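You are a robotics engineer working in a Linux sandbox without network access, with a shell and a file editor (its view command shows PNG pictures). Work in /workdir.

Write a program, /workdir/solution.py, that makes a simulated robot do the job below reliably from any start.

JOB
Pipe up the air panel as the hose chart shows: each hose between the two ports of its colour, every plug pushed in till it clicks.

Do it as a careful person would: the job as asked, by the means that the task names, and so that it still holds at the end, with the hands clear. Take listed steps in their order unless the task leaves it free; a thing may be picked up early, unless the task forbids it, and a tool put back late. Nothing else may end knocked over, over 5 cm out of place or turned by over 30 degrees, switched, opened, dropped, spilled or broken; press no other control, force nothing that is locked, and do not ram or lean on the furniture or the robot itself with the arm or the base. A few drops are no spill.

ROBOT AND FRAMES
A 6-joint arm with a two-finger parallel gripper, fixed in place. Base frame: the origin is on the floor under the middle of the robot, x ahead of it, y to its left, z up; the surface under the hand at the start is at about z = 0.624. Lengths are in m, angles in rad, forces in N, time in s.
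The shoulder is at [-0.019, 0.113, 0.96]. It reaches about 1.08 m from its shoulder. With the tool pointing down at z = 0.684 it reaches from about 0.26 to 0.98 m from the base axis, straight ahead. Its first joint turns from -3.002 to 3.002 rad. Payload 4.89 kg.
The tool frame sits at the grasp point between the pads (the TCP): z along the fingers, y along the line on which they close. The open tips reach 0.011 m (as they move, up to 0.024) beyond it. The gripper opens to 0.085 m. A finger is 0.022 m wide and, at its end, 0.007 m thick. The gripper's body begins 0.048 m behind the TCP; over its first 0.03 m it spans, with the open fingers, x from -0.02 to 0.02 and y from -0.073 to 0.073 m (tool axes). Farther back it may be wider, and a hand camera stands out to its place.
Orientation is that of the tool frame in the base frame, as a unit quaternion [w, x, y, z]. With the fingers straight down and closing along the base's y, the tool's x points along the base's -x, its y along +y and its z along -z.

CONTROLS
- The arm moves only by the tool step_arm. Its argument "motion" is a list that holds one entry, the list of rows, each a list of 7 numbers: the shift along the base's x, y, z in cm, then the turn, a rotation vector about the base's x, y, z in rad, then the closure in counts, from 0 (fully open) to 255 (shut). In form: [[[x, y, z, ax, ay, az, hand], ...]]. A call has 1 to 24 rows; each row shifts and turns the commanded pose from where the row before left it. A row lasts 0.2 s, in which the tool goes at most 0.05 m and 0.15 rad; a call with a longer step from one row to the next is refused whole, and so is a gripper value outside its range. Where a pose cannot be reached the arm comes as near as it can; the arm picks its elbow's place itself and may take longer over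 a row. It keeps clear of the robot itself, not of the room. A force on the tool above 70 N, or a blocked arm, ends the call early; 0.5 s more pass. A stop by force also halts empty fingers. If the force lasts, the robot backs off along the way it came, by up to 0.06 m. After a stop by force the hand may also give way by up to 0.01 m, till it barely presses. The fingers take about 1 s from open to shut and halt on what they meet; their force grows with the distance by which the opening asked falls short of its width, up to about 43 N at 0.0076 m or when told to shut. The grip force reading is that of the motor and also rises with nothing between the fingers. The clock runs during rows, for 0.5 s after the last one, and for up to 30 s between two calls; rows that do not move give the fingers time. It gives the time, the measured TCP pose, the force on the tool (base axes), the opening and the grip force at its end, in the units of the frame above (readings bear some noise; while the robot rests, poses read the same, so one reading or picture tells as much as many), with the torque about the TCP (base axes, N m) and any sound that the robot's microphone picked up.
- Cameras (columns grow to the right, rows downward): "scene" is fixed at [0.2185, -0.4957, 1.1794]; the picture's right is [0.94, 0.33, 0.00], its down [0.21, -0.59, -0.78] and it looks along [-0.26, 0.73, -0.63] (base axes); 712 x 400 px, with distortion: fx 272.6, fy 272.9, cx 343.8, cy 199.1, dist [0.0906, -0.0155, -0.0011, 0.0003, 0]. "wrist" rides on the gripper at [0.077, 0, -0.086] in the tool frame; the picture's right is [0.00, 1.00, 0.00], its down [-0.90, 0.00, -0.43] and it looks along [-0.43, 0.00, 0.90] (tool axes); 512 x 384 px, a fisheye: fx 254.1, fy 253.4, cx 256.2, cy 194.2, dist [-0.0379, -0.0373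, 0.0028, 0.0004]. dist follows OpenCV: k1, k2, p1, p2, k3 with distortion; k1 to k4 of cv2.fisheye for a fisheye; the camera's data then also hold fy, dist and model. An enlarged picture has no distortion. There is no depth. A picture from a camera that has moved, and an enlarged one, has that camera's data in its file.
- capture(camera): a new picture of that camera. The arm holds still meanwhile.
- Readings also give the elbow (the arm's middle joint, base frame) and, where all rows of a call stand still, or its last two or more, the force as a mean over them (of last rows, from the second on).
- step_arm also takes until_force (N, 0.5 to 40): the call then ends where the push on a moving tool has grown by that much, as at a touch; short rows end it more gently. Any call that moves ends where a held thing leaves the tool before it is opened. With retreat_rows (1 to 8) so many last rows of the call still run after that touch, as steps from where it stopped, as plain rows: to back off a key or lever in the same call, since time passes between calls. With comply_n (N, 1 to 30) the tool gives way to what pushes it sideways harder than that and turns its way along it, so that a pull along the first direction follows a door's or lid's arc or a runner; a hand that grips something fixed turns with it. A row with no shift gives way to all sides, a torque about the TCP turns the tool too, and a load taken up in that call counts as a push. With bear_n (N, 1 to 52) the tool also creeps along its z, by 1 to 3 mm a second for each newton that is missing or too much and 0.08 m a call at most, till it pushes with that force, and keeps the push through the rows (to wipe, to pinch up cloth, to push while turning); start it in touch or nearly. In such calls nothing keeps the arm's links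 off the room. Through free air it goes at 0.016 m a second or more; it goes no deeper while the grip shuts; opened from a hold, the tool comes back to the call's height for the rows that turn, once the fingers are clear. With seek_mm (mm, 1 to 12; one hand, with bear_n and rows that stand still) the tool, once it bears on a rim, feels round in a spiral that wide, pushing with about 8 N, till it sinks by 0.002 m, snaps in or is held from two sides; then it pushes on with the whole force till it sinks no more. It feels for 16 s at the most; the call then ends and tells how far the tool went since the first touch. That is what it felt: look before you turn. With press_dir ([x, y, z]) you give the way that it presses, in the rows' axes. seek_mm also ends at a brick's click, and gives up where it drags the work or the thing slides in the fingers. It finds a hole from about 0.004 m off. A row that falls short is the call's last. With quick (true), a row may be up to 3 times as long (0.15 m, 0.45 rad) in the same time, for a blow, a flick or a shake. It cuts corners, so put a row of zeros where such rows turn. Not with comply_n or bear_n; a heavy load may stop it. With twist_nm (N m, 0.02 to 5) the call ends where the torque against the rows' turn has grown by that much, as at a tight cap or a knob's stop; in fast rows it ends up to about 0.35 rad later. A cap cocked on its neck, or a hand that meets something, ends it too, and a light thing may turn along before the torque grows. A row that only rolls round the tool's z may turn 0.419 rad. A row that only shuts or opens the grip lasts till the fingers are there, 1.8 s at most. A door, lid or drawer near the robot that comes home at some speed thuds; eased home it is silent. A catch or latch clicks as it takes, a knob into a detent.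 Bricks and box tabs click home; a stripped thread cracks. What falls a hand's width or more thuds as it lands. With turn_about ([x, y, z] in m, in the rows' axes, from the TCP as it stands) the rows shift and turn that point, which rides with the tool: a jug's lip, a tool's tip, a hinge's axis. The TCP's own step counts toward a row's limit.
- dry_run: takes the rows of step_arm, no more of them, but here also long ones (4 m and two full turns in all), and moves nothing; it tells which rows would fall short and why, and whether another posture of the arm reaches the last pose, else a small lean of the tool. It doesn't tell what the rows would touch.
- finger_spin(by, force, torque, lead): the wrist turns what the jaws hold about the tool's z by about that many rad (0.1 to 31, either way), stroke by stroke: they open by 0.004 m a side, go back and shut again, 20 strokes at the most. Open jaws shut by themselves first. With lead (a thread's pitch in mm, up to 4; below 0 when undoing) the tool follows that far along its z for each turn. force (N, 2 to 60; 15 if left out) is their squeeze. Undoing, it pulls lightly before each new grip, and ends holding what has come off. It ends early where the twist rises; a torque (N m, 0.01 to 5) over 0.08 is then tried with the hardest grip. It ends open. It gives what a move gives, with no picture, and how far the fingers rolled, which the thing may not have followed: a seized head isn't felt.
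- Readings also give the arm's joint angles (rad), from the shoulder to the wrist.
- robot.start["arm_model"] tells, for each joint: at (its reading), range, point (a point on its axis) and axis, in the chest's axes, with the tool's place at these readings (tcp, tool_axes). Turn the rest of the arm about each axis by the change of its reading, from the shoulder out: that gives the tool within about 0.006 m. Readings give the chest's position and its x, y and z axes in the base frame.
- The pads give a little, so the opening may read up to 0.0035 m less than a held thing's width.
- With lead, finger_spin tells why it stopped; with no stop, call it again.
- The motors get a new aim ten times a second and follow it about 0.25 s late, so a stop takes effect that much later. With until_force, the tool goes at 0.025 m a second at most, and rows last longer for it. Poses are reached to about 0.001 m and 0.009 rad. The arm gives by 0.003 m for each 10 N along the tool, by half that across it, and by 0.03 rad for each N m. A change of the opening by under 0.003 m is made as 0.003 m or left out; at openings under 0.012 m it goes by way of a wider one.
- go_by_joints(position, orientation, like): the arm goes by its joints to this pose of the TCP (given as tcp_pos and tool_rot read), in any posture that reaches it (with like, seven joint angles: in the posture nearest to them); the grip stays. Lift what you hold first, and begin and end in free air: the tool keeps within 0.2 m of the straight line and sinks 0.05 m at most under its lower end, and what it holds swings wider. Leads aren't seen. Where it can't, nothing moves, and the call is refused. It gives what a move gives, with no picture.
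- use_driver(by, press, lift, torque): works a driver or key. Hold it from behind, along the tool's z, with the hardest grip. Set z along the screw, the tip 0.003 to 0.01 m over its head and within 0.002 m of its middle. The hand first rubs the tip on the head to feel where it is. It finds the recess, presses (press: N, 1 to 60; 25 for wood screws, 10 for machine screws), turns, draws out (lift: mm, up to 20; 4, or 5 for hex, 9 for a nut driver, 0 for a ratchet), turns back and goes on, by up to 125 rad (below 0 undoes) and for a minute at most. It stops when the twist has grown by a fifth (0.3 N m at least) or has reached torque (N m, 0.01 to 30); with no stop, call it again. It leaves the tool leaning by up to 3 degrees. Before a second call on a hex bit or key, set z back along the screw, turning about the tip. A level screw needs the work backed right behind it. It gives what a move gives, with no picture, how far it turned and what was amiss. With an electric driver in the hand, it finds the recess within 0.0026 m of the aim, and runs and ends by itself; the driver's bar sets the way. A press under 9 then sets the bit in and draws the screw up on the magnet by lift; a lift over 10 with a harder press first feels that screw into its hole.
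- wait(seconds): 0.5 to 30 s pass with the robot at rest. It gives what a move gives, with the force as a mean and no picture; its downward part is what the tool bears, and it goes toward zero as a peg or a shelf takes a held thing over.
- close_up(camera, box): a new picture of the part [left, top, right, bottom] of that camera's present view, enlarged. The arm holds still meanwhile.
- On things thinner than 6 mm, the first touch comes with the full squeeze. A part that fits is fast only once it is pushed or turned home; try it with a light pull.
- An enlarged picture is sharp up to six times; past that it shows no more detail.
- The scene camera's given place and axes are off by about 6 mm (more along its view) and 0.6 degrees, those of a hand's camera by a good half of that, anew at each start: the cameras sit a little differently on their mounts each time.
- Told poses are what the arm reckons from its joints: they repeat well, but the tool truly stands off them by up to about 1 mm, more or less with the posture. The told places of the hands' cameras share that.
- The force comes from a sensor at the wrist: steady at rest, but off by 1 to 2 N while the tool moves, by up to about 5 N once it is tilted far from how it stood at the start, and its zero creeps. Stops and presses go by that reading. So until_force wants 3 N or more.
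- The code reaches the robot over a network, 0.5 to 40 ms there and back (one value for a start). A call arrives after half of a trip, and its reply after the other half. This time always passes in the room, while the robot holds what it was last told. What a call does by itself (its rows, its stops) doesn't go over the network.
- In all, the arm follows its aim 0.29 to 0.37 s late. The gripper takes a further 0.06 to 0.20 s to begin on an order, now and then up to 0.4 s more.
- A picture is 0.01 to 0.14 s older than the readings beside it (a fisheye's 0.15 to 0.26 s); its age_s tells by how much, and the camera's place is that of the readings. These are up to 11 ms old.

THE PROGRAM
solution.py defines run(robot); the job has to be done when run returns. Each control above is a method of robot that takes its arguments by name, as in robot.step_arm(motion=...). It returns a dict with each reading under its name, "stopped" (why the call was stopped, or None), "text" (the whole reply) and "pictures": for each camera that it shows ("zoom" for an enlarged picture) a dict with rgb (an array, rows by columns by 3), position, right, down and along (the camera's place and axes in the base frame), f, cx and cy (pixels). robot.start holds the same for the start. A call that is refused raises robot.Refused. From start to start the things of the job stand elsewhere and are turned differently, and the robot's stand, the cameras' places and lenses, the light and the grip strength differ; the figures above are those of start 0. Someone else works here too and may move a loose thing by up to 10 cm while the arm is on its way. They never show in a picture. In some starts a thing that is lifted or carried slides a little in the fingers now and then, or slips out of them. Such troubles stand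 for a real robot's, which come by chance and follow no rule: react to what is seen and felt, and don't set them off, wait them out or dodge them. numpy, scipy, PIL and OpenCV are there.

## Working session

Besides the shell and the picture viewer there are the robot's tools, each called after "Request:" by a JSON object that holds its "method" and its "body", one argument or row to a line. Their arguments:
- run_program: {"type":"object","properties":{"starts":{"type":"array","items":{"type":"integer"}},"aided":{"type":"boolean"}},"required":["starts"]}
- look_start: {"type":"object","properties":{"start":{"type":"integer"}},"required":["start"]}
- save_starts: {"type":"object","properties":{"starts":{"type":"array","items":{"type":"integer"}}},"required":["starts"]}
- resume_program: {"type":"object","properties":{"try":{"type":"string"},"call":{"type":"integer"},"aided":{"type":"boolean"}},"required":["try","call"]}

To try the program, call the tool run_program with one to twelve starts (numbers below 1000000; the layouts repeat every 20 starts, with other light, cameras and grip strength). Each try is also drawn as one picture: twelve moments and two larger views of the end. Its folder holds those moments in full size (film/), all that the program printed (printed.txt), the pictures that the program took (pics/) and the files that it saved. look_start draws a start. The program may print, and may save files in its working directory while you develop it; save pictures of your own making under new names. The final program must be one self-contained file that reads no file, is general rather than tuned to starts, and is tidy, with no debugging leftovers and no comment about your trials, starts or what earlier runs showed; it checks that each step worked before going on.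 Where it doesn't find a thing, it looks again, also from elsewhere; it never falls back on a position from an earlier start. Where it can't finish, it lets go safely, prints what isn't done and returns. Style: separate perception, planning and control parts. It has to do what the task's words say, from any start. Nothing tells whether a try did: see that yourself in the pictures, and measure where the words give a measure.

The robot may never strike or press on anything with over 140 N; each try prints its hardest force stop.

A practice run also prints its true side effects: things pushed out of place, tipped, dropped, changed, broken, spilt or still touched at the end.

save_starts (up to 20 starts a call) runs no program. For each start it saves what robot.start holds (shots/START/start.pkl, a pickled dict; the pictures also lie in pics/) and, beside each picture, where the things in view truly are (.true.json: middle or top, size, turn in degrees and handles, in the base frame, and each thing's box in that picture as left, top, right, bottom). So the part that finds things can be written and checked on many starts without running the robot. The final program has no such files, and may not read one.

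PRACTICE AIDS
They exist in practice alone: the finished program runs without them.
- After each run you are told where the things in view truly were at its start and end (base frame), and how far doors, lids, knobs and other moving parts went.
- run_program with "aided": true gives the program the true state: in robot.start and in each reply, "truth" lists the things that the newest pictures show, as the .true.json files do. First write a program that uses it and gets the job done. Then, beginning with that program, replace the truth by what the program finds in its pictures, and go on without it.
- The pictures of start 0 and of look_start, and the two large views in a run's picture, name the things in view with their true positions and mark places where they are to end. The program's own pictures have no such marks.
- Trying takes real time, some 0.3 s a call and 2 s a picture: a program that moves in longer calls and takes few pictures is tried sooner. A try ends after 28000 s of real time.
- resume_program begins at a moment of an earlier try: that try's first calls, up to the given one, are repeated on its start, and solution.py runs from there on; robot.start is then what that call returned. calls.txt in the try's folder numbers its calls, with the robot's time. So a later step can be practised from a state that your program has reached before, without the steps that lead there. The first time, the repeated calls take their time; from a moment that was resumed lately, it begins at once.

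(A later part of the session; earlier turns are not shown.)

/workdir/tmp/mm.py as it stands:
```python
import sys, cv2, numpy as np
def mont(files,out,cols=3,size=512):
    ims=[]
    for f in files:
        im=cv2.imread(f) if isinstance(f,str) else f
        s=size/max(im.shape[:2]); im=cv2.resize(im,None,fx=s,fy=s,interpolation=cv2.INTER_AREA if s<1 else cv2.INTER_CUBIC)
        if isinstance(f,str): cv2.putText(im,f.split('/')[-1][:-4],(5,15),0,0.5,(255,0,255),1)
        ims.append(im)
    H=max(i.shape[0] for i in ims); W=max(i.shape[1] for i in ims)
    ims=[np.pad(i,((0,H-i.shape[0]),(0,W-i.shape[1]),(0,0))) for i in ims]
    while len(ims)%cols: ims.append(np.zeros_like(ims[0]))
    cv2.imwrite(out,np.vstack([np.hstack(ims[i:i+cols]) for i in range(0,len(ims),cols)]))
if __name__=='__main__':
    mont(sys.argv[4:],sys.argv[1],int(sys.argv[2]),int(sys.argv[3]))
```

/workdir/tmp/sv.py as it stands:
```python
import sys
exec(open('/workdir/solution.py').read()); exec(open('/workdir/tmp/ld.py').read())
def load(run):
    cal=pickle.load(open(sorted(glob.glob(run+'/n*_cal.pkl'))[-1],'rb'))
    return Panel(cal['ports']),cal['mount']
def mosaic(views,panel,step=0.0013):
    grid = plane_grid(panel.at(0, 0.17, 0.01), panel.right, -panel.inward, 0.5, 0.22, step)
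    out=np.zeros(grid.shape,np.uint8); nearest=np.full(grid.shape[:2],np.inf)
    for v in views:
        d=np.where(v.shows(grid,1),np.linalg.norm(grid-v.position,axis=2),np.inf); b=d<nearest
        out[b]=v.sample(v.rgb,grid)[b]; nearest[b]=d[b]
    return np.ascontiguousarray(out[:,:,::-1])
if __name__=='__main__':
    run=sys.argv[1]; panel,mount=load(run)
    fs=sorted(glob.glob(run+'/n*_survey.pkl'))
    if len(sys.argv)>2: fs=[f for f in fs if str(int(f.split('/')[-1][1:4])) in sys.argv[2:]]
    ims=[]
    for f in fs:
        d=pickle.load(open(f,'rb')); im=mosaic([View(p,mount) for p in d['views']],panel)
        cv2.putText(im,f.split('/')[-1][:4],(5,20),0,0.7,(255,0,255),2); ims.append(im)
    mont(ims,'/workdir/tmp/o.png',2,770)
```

```bash
cd /workdir; cat src/00_head.py src/10_panel.py src/15_chart.py src/25_held.py
```

```text
"""Pipes up the air panel as its hose chart shows."""
from dataclasses import dataclass, replace
from functools import lru_cache

import cv2
import numpy as np
from scipy import ndimage
from scipy.optimize import least_squares, minimize
from scipy.spatial import KDTree
from scipy.spatial.transform import Rotation

import builtins, pickle  #DBG
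def log(*a):  #DBG
    if __name__ == '__main__': return builtins.print(*a)  #DBG
    with open('log.txt', 'a') as f: builtins.print(*a, file=f)  #DBG
UP = np.array([0.0, 0.0, 1.0])
BENCH_Z = 0.624

def unit(v):
    return v / np.linalg.norm(v, axis=-1, keepdims=True)


def heading(yaw):
    return np.array([np.cos(yaw), np.sin(yaw), 0.0])


def yaw_of(v):
    return float(np.arctan2(v[1], v[0]))


def wrap(angle):
    return (angle + np.pi) % (2 * np.pi) - np.pi


def facing(yaw, lean=0.0):
    """Tool axes with the fingers down and the camera looking toward yaw; lean tips the fingers that way."""
    return Rotation.from_euler("ZY", [yaw, -lean]).as_matrix() @ np.diag([-1.0, 1.0, -1.0])


class View:
    def __init__(self, picture, mount=np.zeros(6)):
        self.picture = picture
        self.rgb = np.ascontiguousarray(picture["rgb"])
        told = Rotation.from_matrix(np.array([picture[k] for k in ("right", "down", "along")], float).T)
        self.position = np.asarray(picture["position"], float) + told.apply(mount[:3])
        self.axes = (told * Rotation.from_rotvec(mount[3:])).as_matrix()
        self.focal = np.array([picture["f"], picture.get("fy", picture["f"])], float)
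        self.centre = np.array([picture["cx"], picture["cy"]], float)
        self.fisheye = np.asarray(picture["dist"], float) if picture.get("model") == "fisheye" else None

    def project(self, points):
        local = (np.asarray(points) - self.position) @ self.axes
        if self.fisheye is None:
            return local[..., :2] / np.maximum(local[..., 2:], 1e-3) * self.focal + self.centre
        off_axis = np.linalg.norm(local[..., :2], axis=-1, keepdims=True) + 1e-9
        angle = np.minimum(np.arctan2(off_axis, local[..., 2:]), 1.4)
        radius = angle * np.polyval([*self.fisheye[::-1], 1.0], angle ** 2)
        return local[..., :2] / off_axis * radius * self.focal + self.centre

    def rays(self, pixels):
        flat = (np.asarray(pixels, float) - self.centre) / self.focal
        if self.fisheye is not None:
            flat = cv2.fisheye.undistortPoints(flat.reshape(-1, 1, 2), np.eye(3), self.fisheye).reshape(flat.shape)
        return unit(np.concatenate([flat, np.ones_like(flat[..., :1])], axis=-1) @ self.axes.T)

    def shows(self, points, margin=8):
        pixels = self.project(points)
        return ((pixels > margin) & (pixels < np.array(self.rgb.shape[1::-1]) - 1 - margin)).all(axis=-1)

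    def sample(self, image, points):
        pixels = self.project(points).astype(np.float32)
        return cv2.remap(image, pixels, None, cv2.INTER_LINEAR)

def hose_spots(view):
    x, y = np.meshgrid(*[np.arange(-0.7, 0.7, 0.003)] * 2)
    grid = np.dstack([x + view.position[0], y + view.position[1], np.full_like(x, BENCH_Z)])
    top = view.sample(view.rgb, grid)
    ground = cv2.medianBlur(top, 15).astype(np.float32) + 1
    r, g, b = np.moveaxis(ground, 2, 0)
    wood = (r > 70) & (g < 0.98 * r) & (g > 0.6 * r) & (b < 0.92 * g) & (b > 0.4 * r)
    wood = ndimage.binary_erosion(wood, iterations=7)
    return grid[wood & (np.abs(top / ground - 1).max(axis=2) > 0.4)]

PORT_HEIGHT = 0.045
PORT_OFFSETS = np.cumsum([-0.29, 0.04, 0.04, 0.07, 0.07, 0.04, 0.07, 0.04, 0.04, 0.04, 0.07, 0.06])
BORE_RADIUS = 0.0041
FITTING_DEPTH = 0.012


@dataclass
class Panel:
    """The row of ports, from left to right as the robot sees it."""
    ports: np.ndarray

    def __post_init__(self):
        self.middle = (self.ports[0] + self.ports[-1]) / 2
        self.right = unit((PORT_OFFSETS - PORT_OFFSETS.mean()) @ self.ports * [1, 1, 0])
        self.inward = np.cross(UP, self.right)
        self.yaw = yaw_of(self.inward)
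        self.bench_z = self.ports[:, 2].mean() - PORT_HEIGHT

    def at(self, side, front, height):
        """The point so far right of the row's middle, in front of the ports and above the bench."""
        side, front, height = (np.asarray(v, float)[..., None] for v in (side, front, height))
        return self.middle * [1, 1, 0] + side * self.right - front * self.inward + (self.bench_z + height) * UP

    def place_of(self, point):
        offset = point - self.middle
        return offset @ self.right, -offset @ self.inward, point[..., 2] - self.bench_z


def plane_grid(centre, across, down, half_width, half_height, step):
    columns, rows = (np.arange(-round(half / step), round(half / step) + 1) * step for half in (half_width, half_height))
    return centre + columns[None, :, None] * across + rows[:, None, None] * down


def peaks(score, spacing, least):
    rows, columns = np.nonzero((score == ndimage.maximum_filter(score, spacing)) & (score > least))
    order = np.argsort(-score[rows, columns])
    return rows[order], columns[order]


def find_port_row(view):
    """The panel, roughly: brass spots in a line, spaced as its ports are."""
    below = np.array([*view.position[:2], BENCH_Z + PORT_HEIGHT])
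    grid = plane_grid(below, heading(0), heading(np.pi / 2), 0.7, 0.7, 0.003)
    r, g, b = np.moveaxis(view.sample(view.rgb, grid).astype(np.float32), 2, 0)
    brass = (np.minimum(r, g) - b) / (r + 25)
    spot = cv2.GaussianBlur(brass, (0, 0), 1.8)
    spot -= cv2.morphologyEx(spot, cv2.MORPH_OPEN, np.ones((13, 13)))
    rows, columns = peaks(spot, 7, 0.05)
    spots = grid[rows[:250], columns[:250]]
    best_score, best = 0, None
    for first, last in ((0, 11), (1, 9), (3, 10), (2, 8)):
        spans = (spots[None] - spots[:, None]) / (PORT_OFFSETS[last] - PORT_OFFSETS[first])
        leftmost, rightmost = np.nonzero((np.abs(np.linalg.norm(spans, axis=2) - 1) < 0.1)
                                         & (np.cross(spans, spots[:, None] - below)[..., 2] > 0.05))
        for i, j in zip(leftmost, rightmost):
            row = spots[i] + np.outer(PORT_OFFSETS - PORT_OFFSETS[first], spans[i, j])
            miss = np.linalg.norm(row[:, None] - spots, axis=2).min(axis=1)
            score = np.clip(1 - (miss / 0.011) ** 2, 0, 1).sum()
            if score > best_score:
                best_score, best = score, view.position + (row - view.position) / np.linalg.norm(spans[i, j])
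    log('row score', best_score, len(spots))  #DBG
    return Panel(best - FITTING_DEPTH * Panel(best).inward) if best_score > 7.5 else None


def find_bore(view, panel, port, reach):
    """Where the picture shows the middle of a port's bore, in the plane of the port's face, or None."""
    step, half = 0.0002, 0.006
    grid = plane_grid(port, panel.right, UP, reach + half, reach + half, step)
    r, g, b = np.moveaxis(view.sample(view.rgb, grid).astype(np.float32), 2, 0)
    radius = np.linalg.norm(plane_grid(0, panel.right, UP, half, half, step), axis=2)
    pattern = np.clip((radius - BORE_RADIUS) / 0.0006 + 0.5, 0, 1).astype(np.float32)
    face = (r + g) / 2 - b
    match = cv2.matchTemplate(face, pattern, cv2.TM_CCOEFF_NORMED)
    _, score, _, (column, row) = cv2.minMaxLoc(match)
    if score < 0.75 or not (0 < row < len(match) - 1 and 0 < column < len(match) - 1):
        return None
    shift = [(a - c) / (2 * (a - 2 * m + c))
             for a, m, c in (match[row, column - 1:column + 2], match[row - 1:row + 2, column])]
    middle = len(match) // 2
    return port + step * ((column + shift[0] - middle) * panel.right + (row + shift[1] - middle) * UP)


def fit_panel(views, rough):
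    """The panel and the camera's true seat on its mount, from the bores as seen from several sides."""
    panel, mount = rough, np.zeros(6)
    for reach in (0.018, 0.010, 0.004):
        sightings = []
        for view in (View(view.picture, mount) for view in views):
            bores = {i: find_bore(view, panel, port, reach) for i, port in enumerate(panel.ports) if view.shows(port)}
            seen = [i for i, bore in bores.items() if bore is not None]
            if seen:
                sightings.append((view.picture, seen, view.project([bores[i] for i in seen])))
        if sum(len(seen) for _, seen, _ in sightings) < 6:
            return None

        def row_of(values):
            return values[6:9] + np.outer(PORT_OFFSETS, heading(values[9]))

        def misses(values):
            errors = [values[:3] / 0.004, values[3:6] / 0.007]
            for picture, seen, pixels in sightings:
                view = View(picture, values[:6])
                errors.append(np.cross(view.rays(pixels), row_of(values)[seen] - view.position).ravel() / 0.0002)
            return np.concatenate(errors)

        guess = np.concatenate([mount, panel.middle, [yaw_of(panel.right)]])
        fit = least_squares(misses, guess, loss="soft_l1", f_scale=2, x_scale=0.001)
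        panel, mount = Panel(row_of(fit.x)), fit.x[:6]
    log('fit', [len(s[1]) for s in sightings], 'rms mm %.2f' % (0.2 * np.sqrt(np.mean(fit.fun[6:] ** 2) * 3)), np.round(mount * 1000, 1), 'bench %.4f' % panel.bench_z)  #DBG
    agreeing = np.linalg.norm(fit.fun[6:].reshape(-1, 3), axis=1) < 4
    return (panel, mount) if agreeing.sum() >= 3 * len(views) else None


def chart_inks(rgb):
    """A picture of the chart with its paper made white."""
    rgb = cv2.GaussianBlur(rgb.astype(np.float32), (0, 0), sigmaX=0.6, sigmaY=1.2)
    paper = cv2.blur(cv2.morphologyEx(rgb, cv2.MORPH_CLOSE, np.ones((15, 15))), (9, 9))
    return rgb / np.maximum(paper, 1)


def ink_name(ink):
    hue, saturation, value = cv2.cvtColor(ink.reshape(1, 1, 3), cv2.COLOR_RGB2HSV)[0, 0]
    if saturation * value < 0.13:
        return "black" if value < 0.7 else None
    names = ("red", "orange", "yellow", "green", "blue", "red")
    return names[np.searchsorted([11, 35, 80, 180, 290], hue)]


def spaced_like_ports(places):
    return np.abs(np.polyval(np.polyfit(places, PORT_OFFSETS, 2), places) - PORT_OFFSETS).max() < 0.008


def read_chart(view):
    """For each colour, the two ports that its line joins, or None.

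    A scan just under the chart's row of ports cuts twelve lines, two of each colour.
    """
    inks = chart_inks(view.rgb[::-1, ::-1])
    height, width = inks.shape[:2]
    votes = {}
    for slope in np.linspace(-0.12, 0.12, 9):
        shear = np.array([[1, 0, 0], [slope, 1, -slope * width / 2]])
        for scan in cv2.warpAffine(inks, shear, (width, height), borderValue=(1, 1, 1)):
            darkness = 1 - scan.min(axis=1)
            strokes = [part for part, in ndimage.find_objects(ndimage.label(darkness > 0.28)[0])]
            if not len(PORT_OFFSETS) <= len(strokes) <= len(PORT_OFFSETS) + 3:
                continue
            names = [ink_name(scan[part][np.argmax(darkness[part])]) for part in strokes]
            for first in range(len(names) - len(PORT_OFFSETS) + 1):
                order = tuple(names[first:first + len(PORT_OFFSETS)])
                places = [(part.start + part.stop) / 2 for part in strokes[first:first + len(order)]]
                if all(order.count(name) == 2 for name in COLOURS) and spaced_like_ports(places):
                    votes[order] = votes.get(order, 0) + 1
    log('chart votes', {''.join(n[0] + n[-1] + ' ' for n in k): v for k, v in votes.items()})  #DBG
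    order = max(votes, key=votes.get, default=None)
    if order is None or votes[order] < max(4, 0.75 * sum(votes.values())):
        return None
    return {colour: [port for port, ink in enumerate(order) if ink == name] for colour, name in enumerate(COLOURS)}


@dataclass
class Hold:
    """How a plug sits in the fingers: its tip in the tool's frame, and how far the tip is turned up."""
    tip: np.ndarray
    pitch: float
    score: float = 0.0

    @property
    def axis(self):
        return np.array([-np.cos(self.pitch), 0, -np.sin(self.pitch)])

    @property
    def usable(self):
        return self.score > 2.9 and abs(self.pitch) < 0.36


# The rims of a held plug that the camera sees: distance behind the tip, radius, arc from the top (rad), weight.
PLUG_RIMS = ((0.0010, 0.0033, 1.0, 1.0), (0.0141, 0.0069, 0.75, 1.2), (0.0390, 0.0049, 1.2, 1.0),
             (0.0450, 0.0046, 1.2, 0.4), (0.0450, 0.0029, 1.2, 0.8))


def find_hold(view, position, axes, depth):
    """The hold that best fits the edges in a picture of the fingers, for a sleeve that lies so far beyond the TCP."""
    shades = np.log(cv2.GaussianBlur(view.rgb.astype(np.float32), (0, 0), 1.0) + 12)
    shades -= 0.6 * shades.mean(axis=2, keepdims=True)
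    shifts, pitches = np.meshgrid(np.arange(-0.014, 0.0101, 0.0002), np.arange(-0.5, 0.501, 0.0125))
    ways = np.dstack([-np.cos(pitches), 0 * pitches, -np.sin(pitches)]).reshape(-1, 1, 3)
    tips = np.dstack([shifts, 0 * shifts, 0 * shifts + depth]).reshape(-1, 1, 3) + PLUG_TIP * ways
    score = -0.3 * np.abs(pitches.ravel())
    for behind, radius, arc, weight in PLUG_RIMS:
        angles = np.linspace(-arc, arc, 15)[:, None]
        rims = tips - behind * ways + radius * (np.cos(angles) * np.cross(ways, [0, 1, 0]) + np.sin(angles) * [0, 1, 0])
        ahead, astern = (view.sample(shades, position + (rims + step * ways) @ axes.T) for step in (0.0005, -0.0005))
        contrast = np.linalg.norm(np.median((ahead - astern).reshape(-1, 3, 5, 3), axis=2), axis=2)
        score += weight * np.sqrt(contrast / (contrast + 0.1)).mean(axis=1)
    best = score.argmax()
    return Hold(tips[best, 0], pitches.ravel()[best], score[best])


def sits_in(port, colour, views, maps, panel):
    """Whether a plug of that colour is seen in the port."""
    plug = Plug(colour, panel.ports[port] - SLEEVE_HALF * panel.inward, panel.inward)
    scores = [plug_match(plug, [view], [np.dstack(plug_evidence(layers, colour))])
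              for view, layers in zip(views, maps) if view.shows(plug.centre)]
    SITS.append(round(max(scores, default=9), 1))  #DBG
    return not scores or max(scores) > 0.15
SITS = []  #DBG
```

```bash
cd /workdir; cat src/20_plugs.py src/40_plan.py
```

```text
COLOURS = ("yellow", "blue", "green", "black", "red", "orange")
BLACK, BRASS, WOOD = COLOURS.index("black"), len(COLOURS), len(COLOURS) + 1
SLEEVE_RADIUS = 0.007
SLEEVE_HALF = 0.013
PLUG_TIP = 0.026
PLUG_TAIL = -0.019
HOSE_RADIUS = 0.003
VOXEL = 0.001


def ramp(value, zero, one):
    return np.clip((value - zero) / (one - zero), 0, 1)


def colour_maps(view, panel):
    """For each pixel, how much it looks like each hose colour, like brass and like the bench."""
    bench = plane_grid(panel.at(0, 0.17, 0), panel.right, panel.inward, 0.46, 0.17, 0.004)
    samples = view.sample(view.rgb, bench)[view.shows(bench)]
    if len(samples) < 30:
        samples = view.rgb.reshape(-1, 3)
    samples = samples[samples[:, 0] >= 0.6 * np.percentile(samples[:, 0], 85)]
    gain = np.array([1.0, 0.8, 0.65]) / np.maximum(np.median(samples, axis=0), 1)
    rgb = cv2.GaussianBlur((view.rgb * gain).astype(np.float32), (0, 0), 0.7)
    hue, saturation, value = np.moveaxis(cv2.cvtColor(rgb, cv2.COLOR_RGB2HSV), 2, 0)
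    hue = (hue + 60) % 360 - 60
    vivid = ramp(saturation, 0.50, 0.64)
    yellow = vivid * ramp(hue, 33, 38) * ramp(hue, 80, 65) * ramp(value + (hue - 40) / 50, 0.55, 0.75)
    blue = ramp(saturation, 0.15, 0.35) * ramp(np.abs(hue - 225), 50, 35) * ramp(saturation * value, 0.08, 0.16)
    green = ramp(saturation, 0.15, 0.30) * ramp(np.abs(hue - 125), 60, 45) * ramp(saturation * value, 0.05, 0.11)
    black = ramp(value + 2.5 * value * saturation, 0.72, 0.50) * (1 - np.maximum(blue, green))
    red = ramp(saturation, 0.36, 0.52) * ramp(hue, 17, 13) * ramp(hue, -40, -25) * (1 - black)
    orange = vivid * ramp(hue, 13, 17) * ramp(hue, 33, 29) * ramp(value, 0.45, 0.65)
    brass = ramp(saturation, 0.36, 0.48) * ramp(hue, 27, 32) * ramp(hue, 65, 50) * (1 - yellow) * (1 - black)
    brass *= np.maximum(ramp(value, 0.9, 0.75), vivid)
    things = [yellow, blue, green, black, red, orange, brass]
    return np.dstack(things + [np.clip(1 - sum(things), 0, 1)])


@dataclass
class Plug:
    """The middle of a plug's sleeve and the way its stem points."""
    colour: int
    centre: np.ndarray
    axis: np.ndarray
    score: float = 0.0

    @property
    def across(self):
        return unit(np.cross(UP, self.axis))


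def plug_pattern():
    """Rows of (along, across, kind of evidence, weight) that draw a plug as seen from its side."""
    parts = []
    for kind, weight, boxes in (
            (0, 1.00, [(-12.5, 12.5, -6.5, 6.5)]),
            (0, 0.20, [(-27.5, -19.5, -2.0, 2.0)]),
            (1, 0.50, [(13.5, 25.5, -3.0, 3.0)]),
            (1, 0.25, [(-18.5, -13.5, -4.0, 4.0)]),
            (2, 0.70, [(-15.5, 15.5, 7.5, 9.5), (-15.5, 15.5, -9.5, -7.5), (13.5, 16.5, -6.5, 6.5)]),
            (3, 0.20, [(26.5, 29.5, -3.0, 3.0), (15.5, 25.5, 4.0, 5.0), (15.5, 25.5, -5.0, -4.0)])):
        points = np.array([(along, across) for a, b, c, d in boxes
                           for along in np.arange(a, b + 0.1) for across in np.arange(c, d + 0.1)]) / 1000
        parts.append(np.column_stack([points, np.full(len(points), kind), np.full(len(points), weight / len(points))]))
    return np.vstack(parts)


PLUG_PATTERN = plug_pattern()


def plug_evidence(maps, colour):
    """Four maps: for the sleeve, for the brass parts, for what is beside the sleeve and beside the stem."""
    own, brass, wood = maps[..., colour], maps[..., BRASS], maps[..., WOOD]
    return np.stack([own - wood - 0.5 * brass, brass - wood - 0.7 * own, -own, -brass - own])


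def find_plugs(grid, maps, colour):
    """Likely plugs of a colour in a flat map of the bench, the likeliest first."""
    step = np.linalg.norm(grid[0, 1] - grid[0, 0])
    column_way, row_way = unit(grid[0, 1] - grid[0, 0]), unit(grid[1, 0] - grid[0, 0])
    own, wood = (cv2.GaussianBlur(maps[..., layer], (0, 0), 0.004 / step) for layer in (colour, WOOD))
    brass_near = cv2.dilate(maps[..., BRASS], np.ones((int(0.05 / step),) * 2)) > 0.4
    rows, columns = np.nonzero((own > 0.25) & (wood < 0.4) & brass_near)
    along, across, kind, weight = PLUG_PATTERN.T
    pad = int(0.035 / step)
    evidence = np.pad(plug_evidence(maps, colour), ((0, 0), (pad, pad), (pad, pad)))
    starts = np.ravel_multi_index((0, rows, columns), evidence.shape)
    best, best_angle = np.zeros(grid.shape[:2]), np.zeros(grid.shape[:2])
    for angle in np.radians(np.arange(0, 360, 6)):
        offsets = np.rint((along + 1j * across) * np.exp(1j * angle) / step + pad * (1 + 1j))
        cells = np.ravel_multi_index(np.array([kind, offsets.imag, offsets.real]).astype(int), evidence.shape)
        cells, which = np.unique(cells, return_inverse=True)
        score = evidence.take(starts[:, None] + cells) @ np.bincount(which, weight).astype(np.float32)
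        better = score > best[rows, columns]
        best[rows[better], columns[better]] = score[better]
        best_angle[rows[better], columns[better]] = angle
    return [Plug(colour, grid[cell], np.cos(best_angle[cell]) * column_way + np.sin(best_angle[cell]) * row_way, best[cell])
            for cell in zip(*peaks(best, 2 * int(0.008 / step) + 1, 0.3))][:4]


def bench_map(views, maps, panel):
    """A flat map of the bench in front of the panel, each spot taken from the view most nearly above it."""
    grid = plane_grid(panel.at(0, 0.17, SLEEVE_RADIUS), panel.right, -panel.inward, 0.56, 0.19, 0.0015)
    blend = np.zeros(grid.shape[:2] + (WOOD + 1,), np.float32)
    nearest = np.full(grid.shape[:2], np.inf)
    for view, layers in zip(views, maps):
        distance = np.where(view.shows(grid, 1), np.linalg.norm(grid - view.position, axis=2), np.inf)
        better = distance < nearest
        blend[better] = view.sample(layers, grid)[better]
        nearest[better] = distance[better]
    return grid, blend


def plug_match(plug, views, evidences):
    """How well a plug in this pose agrees with the pictures."""
    along, across, kind, weight = PLUG_PATTERN.T
    total = 0.0
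    for view, evidence in zip(views, evidences):
        side = unit(np.cross(plug.axis, view.position - plug.centre))
        points = plug.centre + np.outer(along, plug.axis) + np.outer(across, side)
        total += view.sample(evidence, points[None])[0, np.arange(len(points)), kind.astype(int)] @ weight
    return total / len(views)


def refine_plug(plug, views, maps):
    """A plug's pose in space, from close views."""
    evidences = [cv2.GaussianBlur(np.dstack(plug_evidence(layers, plug.colour)), (0, 0), 1.0) for layers in maps]

    def posed(values):
        axis = heading(yaw_of(plug.axis) + 0.05 * values[3]) + np.tan(0.05 * values[4]) * UP
        return Plug(plug.colour, plug.centre + values[:3] / 1000, unit(axis))

    def mismatch(values):
        return -plug_match(posed(values), views, evidences)

    sight = np.mean([view.position for view in views], axis=0) - plug.centre
    start = min((np.array([*(sight / sight[2] * rise), 0, 0]) for rise in range(0, 48, 4)), key=mismatch)
    simplex = start + np.vstack([np.zeros(5), 2 * np.eye(5)])
    fit = minimize(mismatch, start, method="Nelder-Mead", options=dict(initial_simplex=simplex, xatol=0.03, fatol=1e-4))
    return replace(posed(fit.x), score=-fit.fun)


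def locate_plug(expected, views, maps, panel):
    """The plug near an expected one as close views show it, or None."""
    found = []
    for height in (SLEEVE_RADIUS, 0.022, 0.037):
        centre = np.array([*expected.centre[:2], panel.bench_z + height])
        grid = plane_grid(centre, panel.right, -panel.inward, 0.06, 0.06, 0.0015)
        blend = np.mean([view.sample(layers, grid) for view, layers in zip(views, maps)], axis=0)
        found += [plug for plug in find_plugs(grid, blend, expected.colour) if np.linalg.norm(plug.centre - centre) < 0.03]
    if not found:
        return None
    likeliest = max(found, key=lambda plug: plug.score - 25 * np.linalg.norm((plug.centre - expected.centre)[:2]))
    plug = refine_plug(likeliest, views, maps)
    resting = panel.bench_z + SLEEVE_RADIUS + SLEEVE_HALF * max(abs(plug.axis[2]) - 0.03, 0)
    return replace(plug, centre=np.array([*plug.centre[:2], resting])) if plug.centre[2] < resting + 0.002 else plug


def solid_points(centre, views, maps, panel):
    """The hoses and plugs round a place, as points at their middle height, and the colour of each point."""
    layer = plane_grid(np.array([*centre[:2], panel.bench_z]), panel.right, -panel.inward, 0.085, 0.085, VOXEL)
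    grid = np.array([layer + height * UP for height in np.arange(-0.012, 0.07, 0.003)])
    flat = grid.reshape(-1, *layer.shape[1:])
    seen = [view.sample(layers, flat)[..., :WOOD] for view, layers in zip(views, maps)]
    agreed = np.min(seen, axis=0).reshape(*grid.shape[:3], WOOD)
    solid = agreed.sum(axis=3)
    bulk = ndimage.gaussian_filter1d(solid, 2.0, axis=0, mode="constant")
    middle = (bulk == ndimage.maximum_filter1d(bulk, 7, axis=0)) & (solid > 0.4) & (panel.place_of(grid)[1] > 0)
    return grid[middle], agreed[middle].argmax(axis=1)


@dataclass
class Hose:
    """A hose as the bench map shows it: its loose plugs, its course (side, front) and the hoses that lie over it."""
    colour: int
    plugs: list
    course: np.ndarray
    beneath: set


def find_hoses(grid, maps, panel, seated):
    """All hoses on the bench; seated gives the colour of the plug in each filled port."""
    places = np.dstack(panel.place_of(grid)[:2])
    floor = cv2.morphologyEx((maps[..., WOOD] < 0.8).astype(np.uint8), cv2.MORPH_OPEN, np.ones((25, 25)))
    maps = maps * (cv2.dilate(floor, np.ones((7, 7))) == 0)[..., None]
    pieces = []
    for colour in range(len(COLOURS)):
        own = (maps[..., colour] > 0.5) & (places[..., 1] > 0.005)
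        labels = ndimage.label(ndimage.binary_opening(own, np.ones((2, 2))), np.ones((3, 3)))[0]
        pieces.append(labels * (np.bincount(labels.ravel()) >= 50)[labels])
    surroundings = [cv2.dilate((labels > 0).astype(np.uint8), np.ones((9, 9))) > 0 for labels in pieces]
    hoses = []
    for colour, labels in enumerate(pieces):
        filled = [port for port in seated if seated[port] == colour]
        plugs = [plug for plug in (find_plugs(grid, maps, colour) if len(filled) < 2 else [])
                 if all(np.linalg.norm((plug.centre - panel.ports[port])[:2]) > 0.02 for port in filled)]
        cut_by = {other for other, near in enumerate(surroundings) if len(np.unique(labels[near & (labels > 0)])) > 1}
        stubs = [(PORT_OFFSETS[port], front) for port in filled for front in np.arange(0, 0.06, 0.004)]
        course = np.vstack([places[::2, ::2][labels[::2, ::2] > 0], *stubs])
        hoses.append(Hose(colour, plugs[:2 - len(filled)], course, cut_by - {colour}))
    return hoses

FINGER_HALF_WIDTH = 0.011
FINGER_THICKNESS = 0.007
FINGER_REACH = 0.024
KNUCKLE_HALF_WIDTH = 0.018
KNUCKLE_THICKNESS = 0.025
TIP_CLEARANCE = 0.001
GRIP_DEPTH = FINGER_REACH + TIP_CLEARANCE - SLEEVE_RADIUS
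GRIP_BEHIND = 0.002
FAIR_COST = 20


@dataclass
class Grasp:
    """How the open fingers reach a round thing, and how much is in their way.

    They come down off to one side by sideways + swerve, slide in by swerve just above it, and then sink round it.
    """
    point: np.ndarray
    axis: np.ndarray
    radius: float
    opening: float
    sideways: float
    swerve: float
    cost: float


def fixed_points(panel, seated):
    """The outline, seen from above, of the ports and the plugs in them."""
    places = [(side, 0.0) for side in np.arange(-0.32, 0.321, 0.004)]
    places += [(PORT_OFFSETS[port] + side, front) for port in seated
               for side in (-SLEEVE_RADIUS, SLEEVE_RADIUS) for front in np.arange(0, 0.033, 0.004)]
    return panel.at(*np.transpose(places), PORT_HEIGHT)


def fit_fingers(point, axis, radius, obstacles, fixed):
    """The best way to straddle a round thing among loose obstacles and fixed ones."""
    way = unit(axis * [1, 1, 0])
    frame = np.array([way, np.cross(UP, way), UP])
    along, across, above = frame @ (obstacles - point).T
    near = (np.abs(along) < FINGER_HALF_WIDTH + 0.001) & (above > -0.013)
    low, raised = across[near & (above <= radius + 0.005)], across[near & (above > radius + 0.005)]
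    gaps, chosen, cost = np.arange(0.0015, 0.0061, 0.0005), [], 0.0
    for side in (1, -1):
        outside = side * low[side * low >= 0] - (radius + gaps[:, None] + FINGER_THICKNESS)
        costs = (ramp(outside, 0.002, -0.003) ** 2).sum(axis=1) + ((0.006 - gaps) / 0.002) ** 2
        chosen.append(gaps[costs.argmin()])
        cost += costs.min()
    opening, sideways = 2 * radius + sum(chosen), (chosen[0] - chosen[1]) / 2
    swerves = np.arange(-16, 17) * 0.002
    outside = np.abs(raised - sideways - swerves[:, None]) - opening / 2 - FINGER_THICKNESS
    costs = (ramp(outside, 0.003, -0.003) ** 2).sum(axis=1) + 500 * np.abs(swerves)
    along, across, _ = frame @ (fixed - point).T
    across = across[np.abs(along) < KNUCKLE_HALF_WIDTH] - sideways
    costs[(np.abs(across - swerves[:, None]) < opening / 2 + 2 * FINGER_THICKNESS + 0.002).any(axis=1)] = np.inf
    if (np.abs(across) < opening / 2 + KNUCKLE_THICKNESS).any():
        cost = np.inf
    return Grasp(point, axis, radius, opening, sideways, swerves[costs.argmin()], cost + costs.min())


def others_than(point, axis, radius, colour, points, colours):
    """The points that belong neither to a straight round thing nor to its shadow."""
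    offsets = points - point
    across = offsets @ unit(np.cross(UP, axis))
    shadow = (colours == BLACK) & (offsets[:, 2] < 0.001)
    return points[~((np.isin(colours, (colour, BRASS)) | shadow) & (np.abs(across) < radius + 0.003) & (offsets[:, 2] < 0.012))]


def sleeve_grasps(plug, points, colours, fixed):
    obstacles = others_than(plug.centre, plug.axis, SLEEVE_RADIUS, plug.colour, points, colours)
    doubt = 60 * ramp(plug.score, 0.6, 0.3)
    for behind in GRIP_BEHIND + np.arange(-0.002, 0.0061, 0.002):
        grasp = fit_fingers(plug.centre - behind * plug.axis, plug.axis, SLEEVE_RADIUS, obstacles, fixed)
        yield replace(grasp, cost=grasp.cost + doubt + abs(behind - GRIP_BEHIND) * 1000)


def hose_grasps(plug, points, colours, fixed):
    """Grasps on straight pieces of hose near a plug, cheapest right behind it."""
    own = points[colours == plug.colour]
    for seed in own[::12]:
        piece = own[np.linalg.norm(own - seed, axis=1) < 0.013]
        point = piece.mean(axis=0)
        ahead = (plug.centre - point) * [1, 1, 0]
        if len(piece) < 60 or np.linalg.norm(ahead) < FINGER_HALF_WIDTH - PLUG_TAIL + 0.002:
            continue
        variances, directions = np.linalg.eigh(np.cov(piece[:, :2].T))
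        if variances[0] > 0.0024 ** 2:
            continue
        axis = np.append(directions[:, 1], 0) * np.copysign(1, directions[:, 1] @ ahead[:2])
        grasp = fit_fingers(point, axis, HOSE_RADIUS, others_than(point, axis, HOSE_RADIUS, plug.colour, points, colours), fixed)
        astray = np.linalg.norm(unit(ahead) - (axis + plug.axis) / 2) + 0.3 * np.linalg.norm(axis - plug.axis)
        astray += abs(point[2] - plug.centre[2]) / np.linalg.norm(ahead)
        yield replace(grasp, cost=grasp.cost + FAIR_COST + 100 * np.linalg.norm(ahead) + 60 * astray * (plug.score > 0))


def choose_grasp(plug, points, colours, fixed, misses):
    """The best grasp on a plug or the hose behind it, away from places where a grasp has failed, or None."""
    def cost(grasp):
        return grasp.cost + 40 * count_near(grasp.point, misses)

    grasps = list(hose_grasps(plug, points, colours, fixed))
    if plug.score > 0:
        grasps += sleeve_grasps(plug, points, colours, fixed)
    return min((grasp for grasp in grasps if grasp.cost < np.inf), key=cost, default=None)


def count_near(point, places):
    return sum(np.linalg.norm((point - place)[:2]) < 0.015 for place in places)


HOSE_HALF_LENGTH = 0.24
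PARKED_SPREAD = 0.11
PLUGGED_SPREAD = 0.14
LAY_FRONT = 0.10
PARKING_SIDE = 0.37
LANES = np.arange(-0.44, 0.441, 0.005)


@dataclass
class Move:
    """Take a plug to a port or, with no port, lay it down at a side; the hose's other plug is to land at landing."""
    plug: Plug
    port: int
    side: float
    landing: float


def loop_between(left, right, front):
    """The course (side, front) of a hose whose two ends lie at these places."""
    half = (right - left) / 2
    angle = np.linspace(0, np.pi, 120)
    depth = np.sqrt(HOSE_HALF_LENGTH ** 2 - half ** 2)
    return np.column_stack([left + half * (1 - np.cos(angle)), front + depth * np.sin(angle)])


def landing_room(course, way):
    """For each lane, the room that a course leaves to a hanging plug that touches down and slides out to there."""
    slide = np.linspace(0, 1, 12)[:, None]
    track = np.dstack(np.broadcast_arrays(LANES + way * (0.08 * slide - 0.07), 0.19 - 0.11 * slide))
    return (course.query(track)[0] + 0.025 * ramp(slide, 0.7, 0)).min(axis=0)


def left_and_right(hose, panel):
    """A hose's plugs by the leg of its loop that they end, 0 for the left and 1 for the right, even if the legs cross."""
    if not hose.plugs:
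        return {}
    left = sum(plug.across for plug in hose.plugs)
    legs = [(plug.centre - 0.18 * plug.axis) @ left for plug in hose.plugs]
    if len(legs) == 1 and len(hose.course):
        legs.append(panel.at(*hose.course.mean(axis=0), 0) @ left)
    return {int(leg < np.mean(legs)): plug for leg, plug in zip(legs, hose.plugs)}


def clearing_move(plug, hoses, panel, anchor):
    """The move that lays a plug where there is most room; anchor is the port that holds its hose, if one does."""
    others = KDTree(np.vstack([hose.course for hose in hoses if hose.colour != plug.colour]))
    room = others.query(np.dstack(np.meshgrid(LANES, LAY_FRONT + np.arange(-0.02, 0.07, 0.01))))[0].min(axis=0)
    worth = np.minimum(room, 0.07) - 0.01 * np.abs(LANES - panel.place_of(plug.centre)[0])
    if anchor is not None:
        span = np.abs(LANES - PORT_OFFSETS[anchor])
        return Move(plug, None, LANES[np.argmax(worth - (span < 0.09) - (span > 0.24))], None)
    options = []
    ends = [end for end, other in left_and_right(hoses[plug.colour], panel).items() if other is plug]
    for way in (1 - 2 * end for end in ends or (0, 1)):
        landings = LANES + way * PARKED_SPREAD
        total = worth + 0.3 * np.interp(landings, LANES, np.minimum(landing_room(others, way), 0.06), -1, -1)
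        options.append((total.max(), LANES[total.argmax()], landings[total.argmax()]))
    return Move(plug, None, *max(options)[1:])


class Sequencer:
    """Finds the order of moves that best keeps loose plugs in the open and takes upper hoses first.

    In a state each hose is AS_SEEN, PLUGGED or parked at one end of the bench (-1 or 1).
    """
    AS_SEEN, PLUGGED = 0, 2

    def __init__(self, hoses, chart, panel, setbacks, parked):
        self.hoses, self.chart, self.setbacks, self.parked = hoses, chart, setbacks, parked
        self.plugs = [left_and_right(hose, panel) for hose in hoses]
        self.courses, self.ends = {}, {}
        for colour, hose in enumerate(hoses):
            self.courses[colour, self.AS_SEEN] = KDTree(hose.course)
            self.ends[colour, self.AS_SEEN] = [panel.place_of(plug.centre)[:2] for plug in self.plugs[colour].values()]
            self.courses[colour, self.PLUGGED] = KDTree(loop_between(*PORT_OFFSETS[chart[colour]], 0))
            for bay in (-1, 1):
                sides = bay * PARKING_SIDE + np.array([-0.5, 0.5]) * PARKED_SPREAD
                self.courses[colour, bay] = KDTree(loop_between(*sides, LAY_FRONT - PLUG_TIP))
                self.ends[colour, bay] = [(side, LAY_FRONT) for side in sides]
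        self.landing_room = {(key, way): landing_room(course, way) for key, course in self.courses.items() for way in (-1, 1)}
        self.best = lru_cache(None)(self._best)
        self.hindrance = lru_cache(None)(self._hindrance)

    def _hindrance(self, hose, other):
        """For each plug of a hose, how much another hose stands in the way of lifting by it."""
        if other[1] == self.AS_SEEN:
            covered = hose[1] == self.AS_SEEN and other[0] in self.hoses[hose[0]].beneath
        else:
            covered = self.courses[hose].count_neighbors(self.courses[other], 0.005) > 0
        loose = other[1] != self.PLUGGED and bool(self.plugs[other[0]])
        room = self.courses[other].query(self.ends[hose])[0]
        return covered * (3.0 if loose else 1.0) + 4 * ramp(room, 0.024 if other[1] == hose[1] else 0.04, 0.012)

    def _options(self, state, colour):
        """Each way to move a hose as (cost, its new status, which plug, port, side, landing)."""
        others = [other for other in enumerate(state) if other[0] != colour]
        as_seen = state[colour] == self.AS_SEEN
        lifting = sum(self.hindrance((colour, state[colour]), other) for other in others)
        for end, cost in zip(self.plugs[colour] if as_seen else (0, 1), lifting):
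            way = 1 - 2 * end
            crowding = 6 * ramp(np.min([self.landing_room[other, way] for other in others], axis=0), 0.06, 0.0) ** 2
            if as_seen:
                cost += self.setbacks(self.plugs[colour][end])
                for bay in {-1, 1} - set(state) if colour not in self.parked else ():
                    side, landing = bay * PARKING_SIDE + way * np.array([-0.5, 0.5]) * PARKED_SPREAD
                    yield cost + 1.8 + 0.5 * np.interp(landing, LANES, crowding), bay, end, None, side, landing
            port = self.chart[colour][end]
            stretch = way * (LANES - PORT_OFFSETS[port]) - PLUGGED_SPREAD
            costs = np.where((stretch > -0.001) & (stretch < 0.10), crowding + 6 * stretch, np.inf)
            yield cost + costs.min(), self.PLUGGED, end, port, PORT_OFFSETS[port], LANES[costs.argmin()]

    def _best(self, state):
        """The least cost of finishing from a state, and the first move."""
        plans = []
        for colour, status in enumerate(state):
            if status != self.PLUGGED and self.plugs[colour]:
                for cost, after, *move in self._options(state, colour):
                    later = self.best(state[:colour] + (after,) + state[colour + 1:])[0]
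                    plans.append((cost + (0.9 if after == self.PLUGGED else 1.0) * later, colour, move))
        return min(plans, key=lambda plan: plan[0], default=(0.0, None, None))

    def first_move(self):
        cost, colour, (end, *where) = self.best((self.AS_SEEN,) * len(self.hoses))
        state, text = [0] * 6, ''  #DBG
        while self.best(tuple(state))[1] is not None:  #DBG
            c, k, (e, port, side, landing) = self.best(tuple(state)); state[k] = int(np.sign(side)) if port is None else 2  #DBG
            text += ' %s%s>%s(%.2f,%.1f)' % (COLOURS[k], 'LR'[e], 'park' if port is None else port, landing, c - (1 if port is None else 0.9) * self.best(tuple(state))[0])  #DBG
        log('   plan %.1f' % cost, text, {COLOURS[h.colour]: [COLOURS[o] for o in h.beneath] for h in self.hoses if h.beneath and h.plugs})  #DBG
        return Move(self.plugs[colour][end], *where)


def choose_move(hoses, chart, seated, panel, setbacks, parked):
    """The next move, or None if nothing of the open hoses is in sight."""
    unfinished = [hose for hose in hoses if not all(port in seated for port in chart[hose.colour])]
    begun = [hose for hose in unfinished if hose.colour in seated.values()]
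    fresh = [hose for hose in unfinished if hose.plugs and hose.colour not in seated.values()]
    second = min((plug for hose in begun for plug in hose.plugs), key=setbacks, default=None)
    if second and (setbacks(second) < 12 or not fresh):
        port, = (port for port in chart[second.colour] if port not in seated)
        return Move(second, port, PORT_OFFSETS[port], None)
    if fresh:
        free = [replace(hose, plugs=[]) if hose.colour in seated.values() else hose for hose in hoses]
        return Sequencer(free, chart, panel, setbacks, parked).first_move()
    handles = [open_spot(hose, hoses, panel, setbacks) for hose in unfinished if len(hose.course)]
    return Move(min(handles, key=setbacks), None, 0.0, None) if handles else None


def open_spot(hose, hoses, panel, setbacks):
    """A place to take a hose by while no loose plug of it shows."""
    others = KDTree(np.vstack([other.course for other in hoses if other is not hose]))
    places = hose.course[::4]
    spots = [Plug(hose.colour, panel.at(*place, HOSE_RADIUS), panel.inward) for place in places]
    worth = np.minimum(others.query(places)[0], 0.04) + 0.2 * np.minimum(places[:, 1], 0.3)
    return spots[np.argmax(worth - [0.01 * setbacks(spot) for spot in spots])]
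```

```bash
cd /workdir; for d in runs/013_start*; do echo == $d; grep -B9 -E "PLUG FAILED" $d/log.txt | cut -c1-170; done
```

```text
== runs/013_start0
   touch at [ 0.   0.1 -3.3] height 25.2 w 0.0257 [1.  0.5 0.2]
   shut 0.0132 height 26.2 [0.83 0.58 0.43]
   expect [-1.8 -0.  15.8]
   held 26 0.0132 [-6.   0.  15.8] pitch 16 score 3.5 ([-3.3, 0.9, 17.9], 0)
   held 27 0.0132 [ 2.   0.  15.8] pitch -1 score 3.6 ([-2.8, 1.2, 18.6], -17)
      push [-0.5 -5.8 -0.2] [0. 0. 0.]
      push [-0.4 -3.8 -0.4] [  1.  -18.    4.9]
   MISSED BORE 0
   held 28 0.0132 [-7.4  0.  15.8] pitch 28 score 3.7 ([-3.2, 0.2, 18.3], 1)
   PLUG FAILED
== runs/013_start1
survey 16 yel(-0.313 0.090 -5 1.23) yel(-0.249 0.098 -5 1.20) blu(-0.177 0.149 24 0.91) blu(-0.120 0.119 24 0.85) gre(0.312 0.138 -113 0.70) bla(0.429 0.108 -23 1.08) bla
STEP green to 9 None from [0.312 0.138 0.007] 365.9
   look 17
   plug h 20.2 pitch -34.7 score 0.85 r 7 open 24.5 side 0.7 swerve 0 cost 14.3
   touch at [ 0.3 -0.1 -3.8] height 35.5 w 0.0244 [ 0.6 -0.4  0.4]
   shut 0.0136 height 36.5 [ 0.23 -0.21  0.65]
   expect [-1.7 -0.3 16.3]
      heard thud 395.3
   held 18 0.0136 [-11.    0.   16.3] pitch 21 score 3.6 ([2.6, -0.0, 22.2], -32)
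   PLUG FAILED
== runs/013_start10
== runs/013_start11
== runs/013_start2
== runs/013_start4
      push [ 0.5 13.   0.5] [ -0.  -18.8   3.4]
survey 24 yel(-0.069 0.110 48 0.87) blu(-0.127 0.110 12 0.90) blu(-0.160 0.136 54 0.68) bla(0.400 0.101 -11 1.26) bla(0.307 0.098 0 1.20) ora(0.327 0.077 -5 1.20) ora(0.2
STEP yellow to 5 None from [-0.069  0.11   0.007] 528.7
   look 25
   plug h 7.0 pitch -0.8 score 0.92 r 7 open 26.0 side 0.0 swerve 0 cost 4.0
   touch at [ 0.2 -0.2 -1.7] height 23.3 w 0.0265 [-0.7 -0.5  3.4]
   shut 0.0131 height 23.8 [ 0.12 -0.08  1.01]
   expect [-1.9 -0.5 16.8]
   held 26 0.0131 [-11.6   0.   16.8] pitch 21 score 3.5 ([-2.1, 0.3, 17.8], 0)
   PLUG FAILED
== runs/013_start5
== runs/013_start7
      push [ 0.  13.   0.4] [  1.5 -18.9   2.2]
survey 6 yel(-0.382 0.086 23 1.26) yel(-0.324 0.060 23 1.18) blu(-0.241 0.111 11 1.12) blu(-0.193 0.107 -24 1.06) gre(0.348 0.134 -47 1.34) bla(0.054 0.089 -18 1.31) bla(
STEP green to 11 None from [0.348 0.134 0.007] 136.4
   look 7
   plug h 7.4 pitch -3.7 score 1.38 r 7 open 26.0 side 0.0 swerve 0 cost 0.0
   touch at [-0.1  0.1 -1.6] height 24.0 w 0.026 [-1.5  0.2  4.9]
   shut 0.0132 height 24.5 [-0.12  0.57  3.57]
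   expect [-1.6  0.4 17.1]
   held 8 0.0132 [-0.8  0.  17.1] pitch 23 score 3.9 ([-1.6, -0.2, 15.7], 25)
   PLUG FAILED
--
      push [-0.3 13.6  0.3] [  1.2 -18.2   2.2]
survey 25 yel(-0.382 0.086 23 1.31) yel(-0.325 0.059 23 1.15) blu(-0.073 0.090 -41 1.07) red(0.126 0.080 -6 1.29) red(0.183 0.089 -6 1.28) ora(0.224 0.164 -29 1.36) ora(0
STEP blue to 6 None from [-0.073  0.09   0.007] 510.4
   look 26
   plug h 7.0 pitch 0.3 score 1.34 r 7 open 26.0 side 0.0 swerve 0 cost 0.0
   touch at [ 0.2  0.3 -0.8] height 24.2 w 0.0256 [ 1.4 -0.6  6.5]
   shut 0.0132 height 24.6 [-0.36 -0.35  6.94]
   expect [-2.1 -0.4 17.6]
   held 27 0.0132 [-1.4  0.  17.6] pitch 25 score 4.0 ([-1.9, -0.3, 16.9], 28)
   PLUG FAILED
--
      push [-0.3 14.4  0.2] [ -0.  -20.2   2.9]
survey 36 yel(-0.039 0.191 66 0.95) red(0.124 0.080 -6 1.27) red(0.183 0.090 0 1.22) ora(0.278 0.179 -24 1.34) ora(0.224 0.164 -29 1.33) sits 1.0 0.9 0.8 0.8 0.8 0.8 1.1
STEP yellow to 5 None from [-0.039  0.191  0.007] 735.3
   look 37
   plug h 7.0 pitch -1.0 score 0.93 r 7 open 26.0 side 0.0 swerve 0 cost 12.0
   touch at [-0.6  0.1 -1.1] height 24.0 w 0.0256 [-0.4  0.2  6.2]
   shut 0.0132 height 24.5 [0.69 0.84 5.  ]
   expect [-6.   0.6 17.5]
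   held 38 0.0132 [-13.8   0.   17.5] pitch 27 score 3.8 ([-5.9, -0.3, 17.2], 0)
   PLUG FAILED
```

```bash
cd /workdir; cat tmp/h2.py; cat build.sh; cat tmp/ld.py; grep -h "held" runs/013_start*/log.txt | wc -l
```

```text
exec(open('/workdir/tmp/sv.py').read().split("if __name__")[0])
def draw(v,d,h):
    im=cv2.resize(np.clip(255*(v.rgb[:,:,::-1]/255.)**0.7,0,255).astype(np.uint8),None,fx=2,fy=2,interpolation=cv2.INTER_CUBIC)
    for behind,radius,arc,w in PLUG_RIMS:
        a=np.linspace(-arc,arc,7)[:,None]
        P=h.tip-behind*h.axis+radius*(np.cos(a)*np.cross(h.axis,[0,1,0])+np.sin(a)*[0,1,0])
        for u in v.project(d['position']+P@d['axes'].T): cv2.circle(im,tuple(map(int,np.rint(u*2+0.5))),1,(255,255,0),-1)
    return im[90:690,412:612].copy()
if __name__=='__main__':
  R=[]
  for run in sys.argv[1:]:
    panel,mount=load(run); E=[]
    for f in sorted(glob.glob(run+'/n*_held.pkl')):
        d=pickle.load(open(f,'rb')); v=View(d['views'][0],mount); t=d['truth']
        if not t or d.get('word') in('hose','gripped'): continue
        ax=heading(yaw_of(-d['axes'][:,0]))*np.cos(np.radians(t['tilt']-90))+UP*np.sin(np.radians(t['tilt']-90))
        c=(t['centre']-0.0065*ax-d['position'])@d['axes']; pt=np.arcsin(-(ax@d['axes'])[2]); tip=c+PLUG_TIP*ax@d['axes']
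        h=find_hold(v,d['position'],d['axes'],c[2])
        e=np.array([(h.tip-tip)[0]*1000,(h.tip-tip)[2]*1000,np.degrees(h.pitch-pt),h.score]); E.append(e)
        im=draw(v,d,h); cv2.putText(im,'%.1f %.1f %.0f s%.1f'%tuple(e),(2,15),0,0.5,(255,0,255),1); cv2.putText(im,f[14:-9],(2,35),0,0.5,(255,0,255),1); R.append((abs(e[2]),im))
    E=np.array(E); print(run,len(E),'median',np.round(np.median(E,0),1),'mad',np.round(1.5*np.median(np.abs(E-np.median(E,0)),0),1),'bad',(np.abs(E[:,2])>5).sum(),'minscore %.1f'%E[:,3].min())
  R.sort(key=lambda r:-r[0]); mont([r[1] for r in R[:8]+R[len(R)//3::len(R)//12][:8]],'tmp/o.png',8,600)
#!/bin/bash
cd /workdir; cat src/[0-9]*.py > solution.py; python3 -m py_compile solution.py
import json, glob, pickle, time, sys
def pic(f):
    f=f[:-4] if f.endswith('.png') else f
    p=json.load(open(f+'.json')); p['rgb']=cv2.imread(f+'.png')[:,:,::-1]; return p
def truth(s): return json.load(open(f'/workdir/shots/{s%20}/pics/000_scene.true.json'))['things']
def true_z(s): return np.median([t['centre'][2] for t in truth(s) if 'plug' in t['name']])-0.007
np.set_printoptions(precision=4,suppress=True,linewidth=200)
sys.path.insert(0,'/workdir/tmp')
from mm import mont
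PAL=np.array([[0,230,255],[255,80,0],[0,170,0],[0,0,0],[0,0,230],[0,130,255],[255,0,255],[255,255,255]],np.float32)
def paint(maps): return np.clip(maps@PAL,0,255).astype(np.uint8)
200
```

```bash
cd /workdir; cat tmp/sv.py; python3 tmp/h2.py runs/013_start*
```

```text
import sys
exec(open('/workdir/solution.py').read()); exec(open('/workdir/tmp/ld.py').read())
def load(run):
    cal=pickle.load(open(sorted(glob.glob(run+'/n*_cal.pkl'))[-1],'rb'))
    return Panel(cal['ports']),cal['mount']
def mosaic(views,panel,step=0.0013):
    grid = plane_grid(panel.at(0, 0.17, 0.01), panel.right, -panel.inward, 0.5, 0.22, step)
    out=np.zeros(grid.shape,np.uint8); nearest=np.full(grid.shape[:2],np.inf)
    for v in views:
        d=np.where(v.shows(grid,1),np.linalg.norm(grid-v.position,axis=2),np.inf); b=d<nearest
        out[b]=v.sample(v.rgb,grid)[b]; nearest[b]=d[b]
    return np.ascontiguousarray(out[:,:,::-1])
if __name__=='__main__':
    run=sys.argv[1]; panel,mount=load(run)
    fs=sorted(glob.glob(run+'/n*_survey.pkl'))
    if len(sys.argv)>2: fs=[f for f in fs if str(int(f.split('/')[-1][1:4])) in sys.argv[2:]]
    ims=[]
    for f in fs:
        d=pickle.load(open(f,'rb')); im=mosaic([View(p,mount) for p in d['views']],panel)
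        cv2.putText(im,f.split('/')[-1][:4],(5,20),0,0.7,(255,0,255),2); ims.append(im)
    mont(ims,'/workdir/tmp/o.png',2,770)
runs/013_start0 23 median [ 2.3  0.  -0.   3.7] mad [0.4 0.3 0.7 0.1] bad 2 minscore 3.5
runs/013_start1 21 median [ 0.5 -0.1  0.1  3.7] mad [0.6 0.3 0.6 0.1] bad 2 minscore 3.5
runs/013_start10 20 median [ 0.7 -0.1  0.2  3.7] mad [0.5 0.3 0.6 0.1] bad 1 minscore 3.6
runs/013_start11 20 median [-0.6 -0.5  1.1  3.9] mad [0.4 0.2 0.4 0.1] bad 0 minscore 3.8
runs/013_start2 20 median [ 0.3 -0.1  0.1  3.8] mad [0.4 0.3 0.7 0.1] bad 1 minscore 3.7
runs/013_start4 21 median [ 0.4 -0.4  0.9  3.7] mad [0.6 0.2 0.4 0.1] bad 2 minscore 3.4
runs/013_start5 20 median [ 0.6 -0.1  0.3  3.7] mad [0.5 0.3 0.6 0.1] bad 0 minscore 3.5
runs/013_start7 23 median [ 0.2 -0.1  0.2  3.8] mad [0.6 0.3 0.8 0.1] bad 2 minscore 3.6
```

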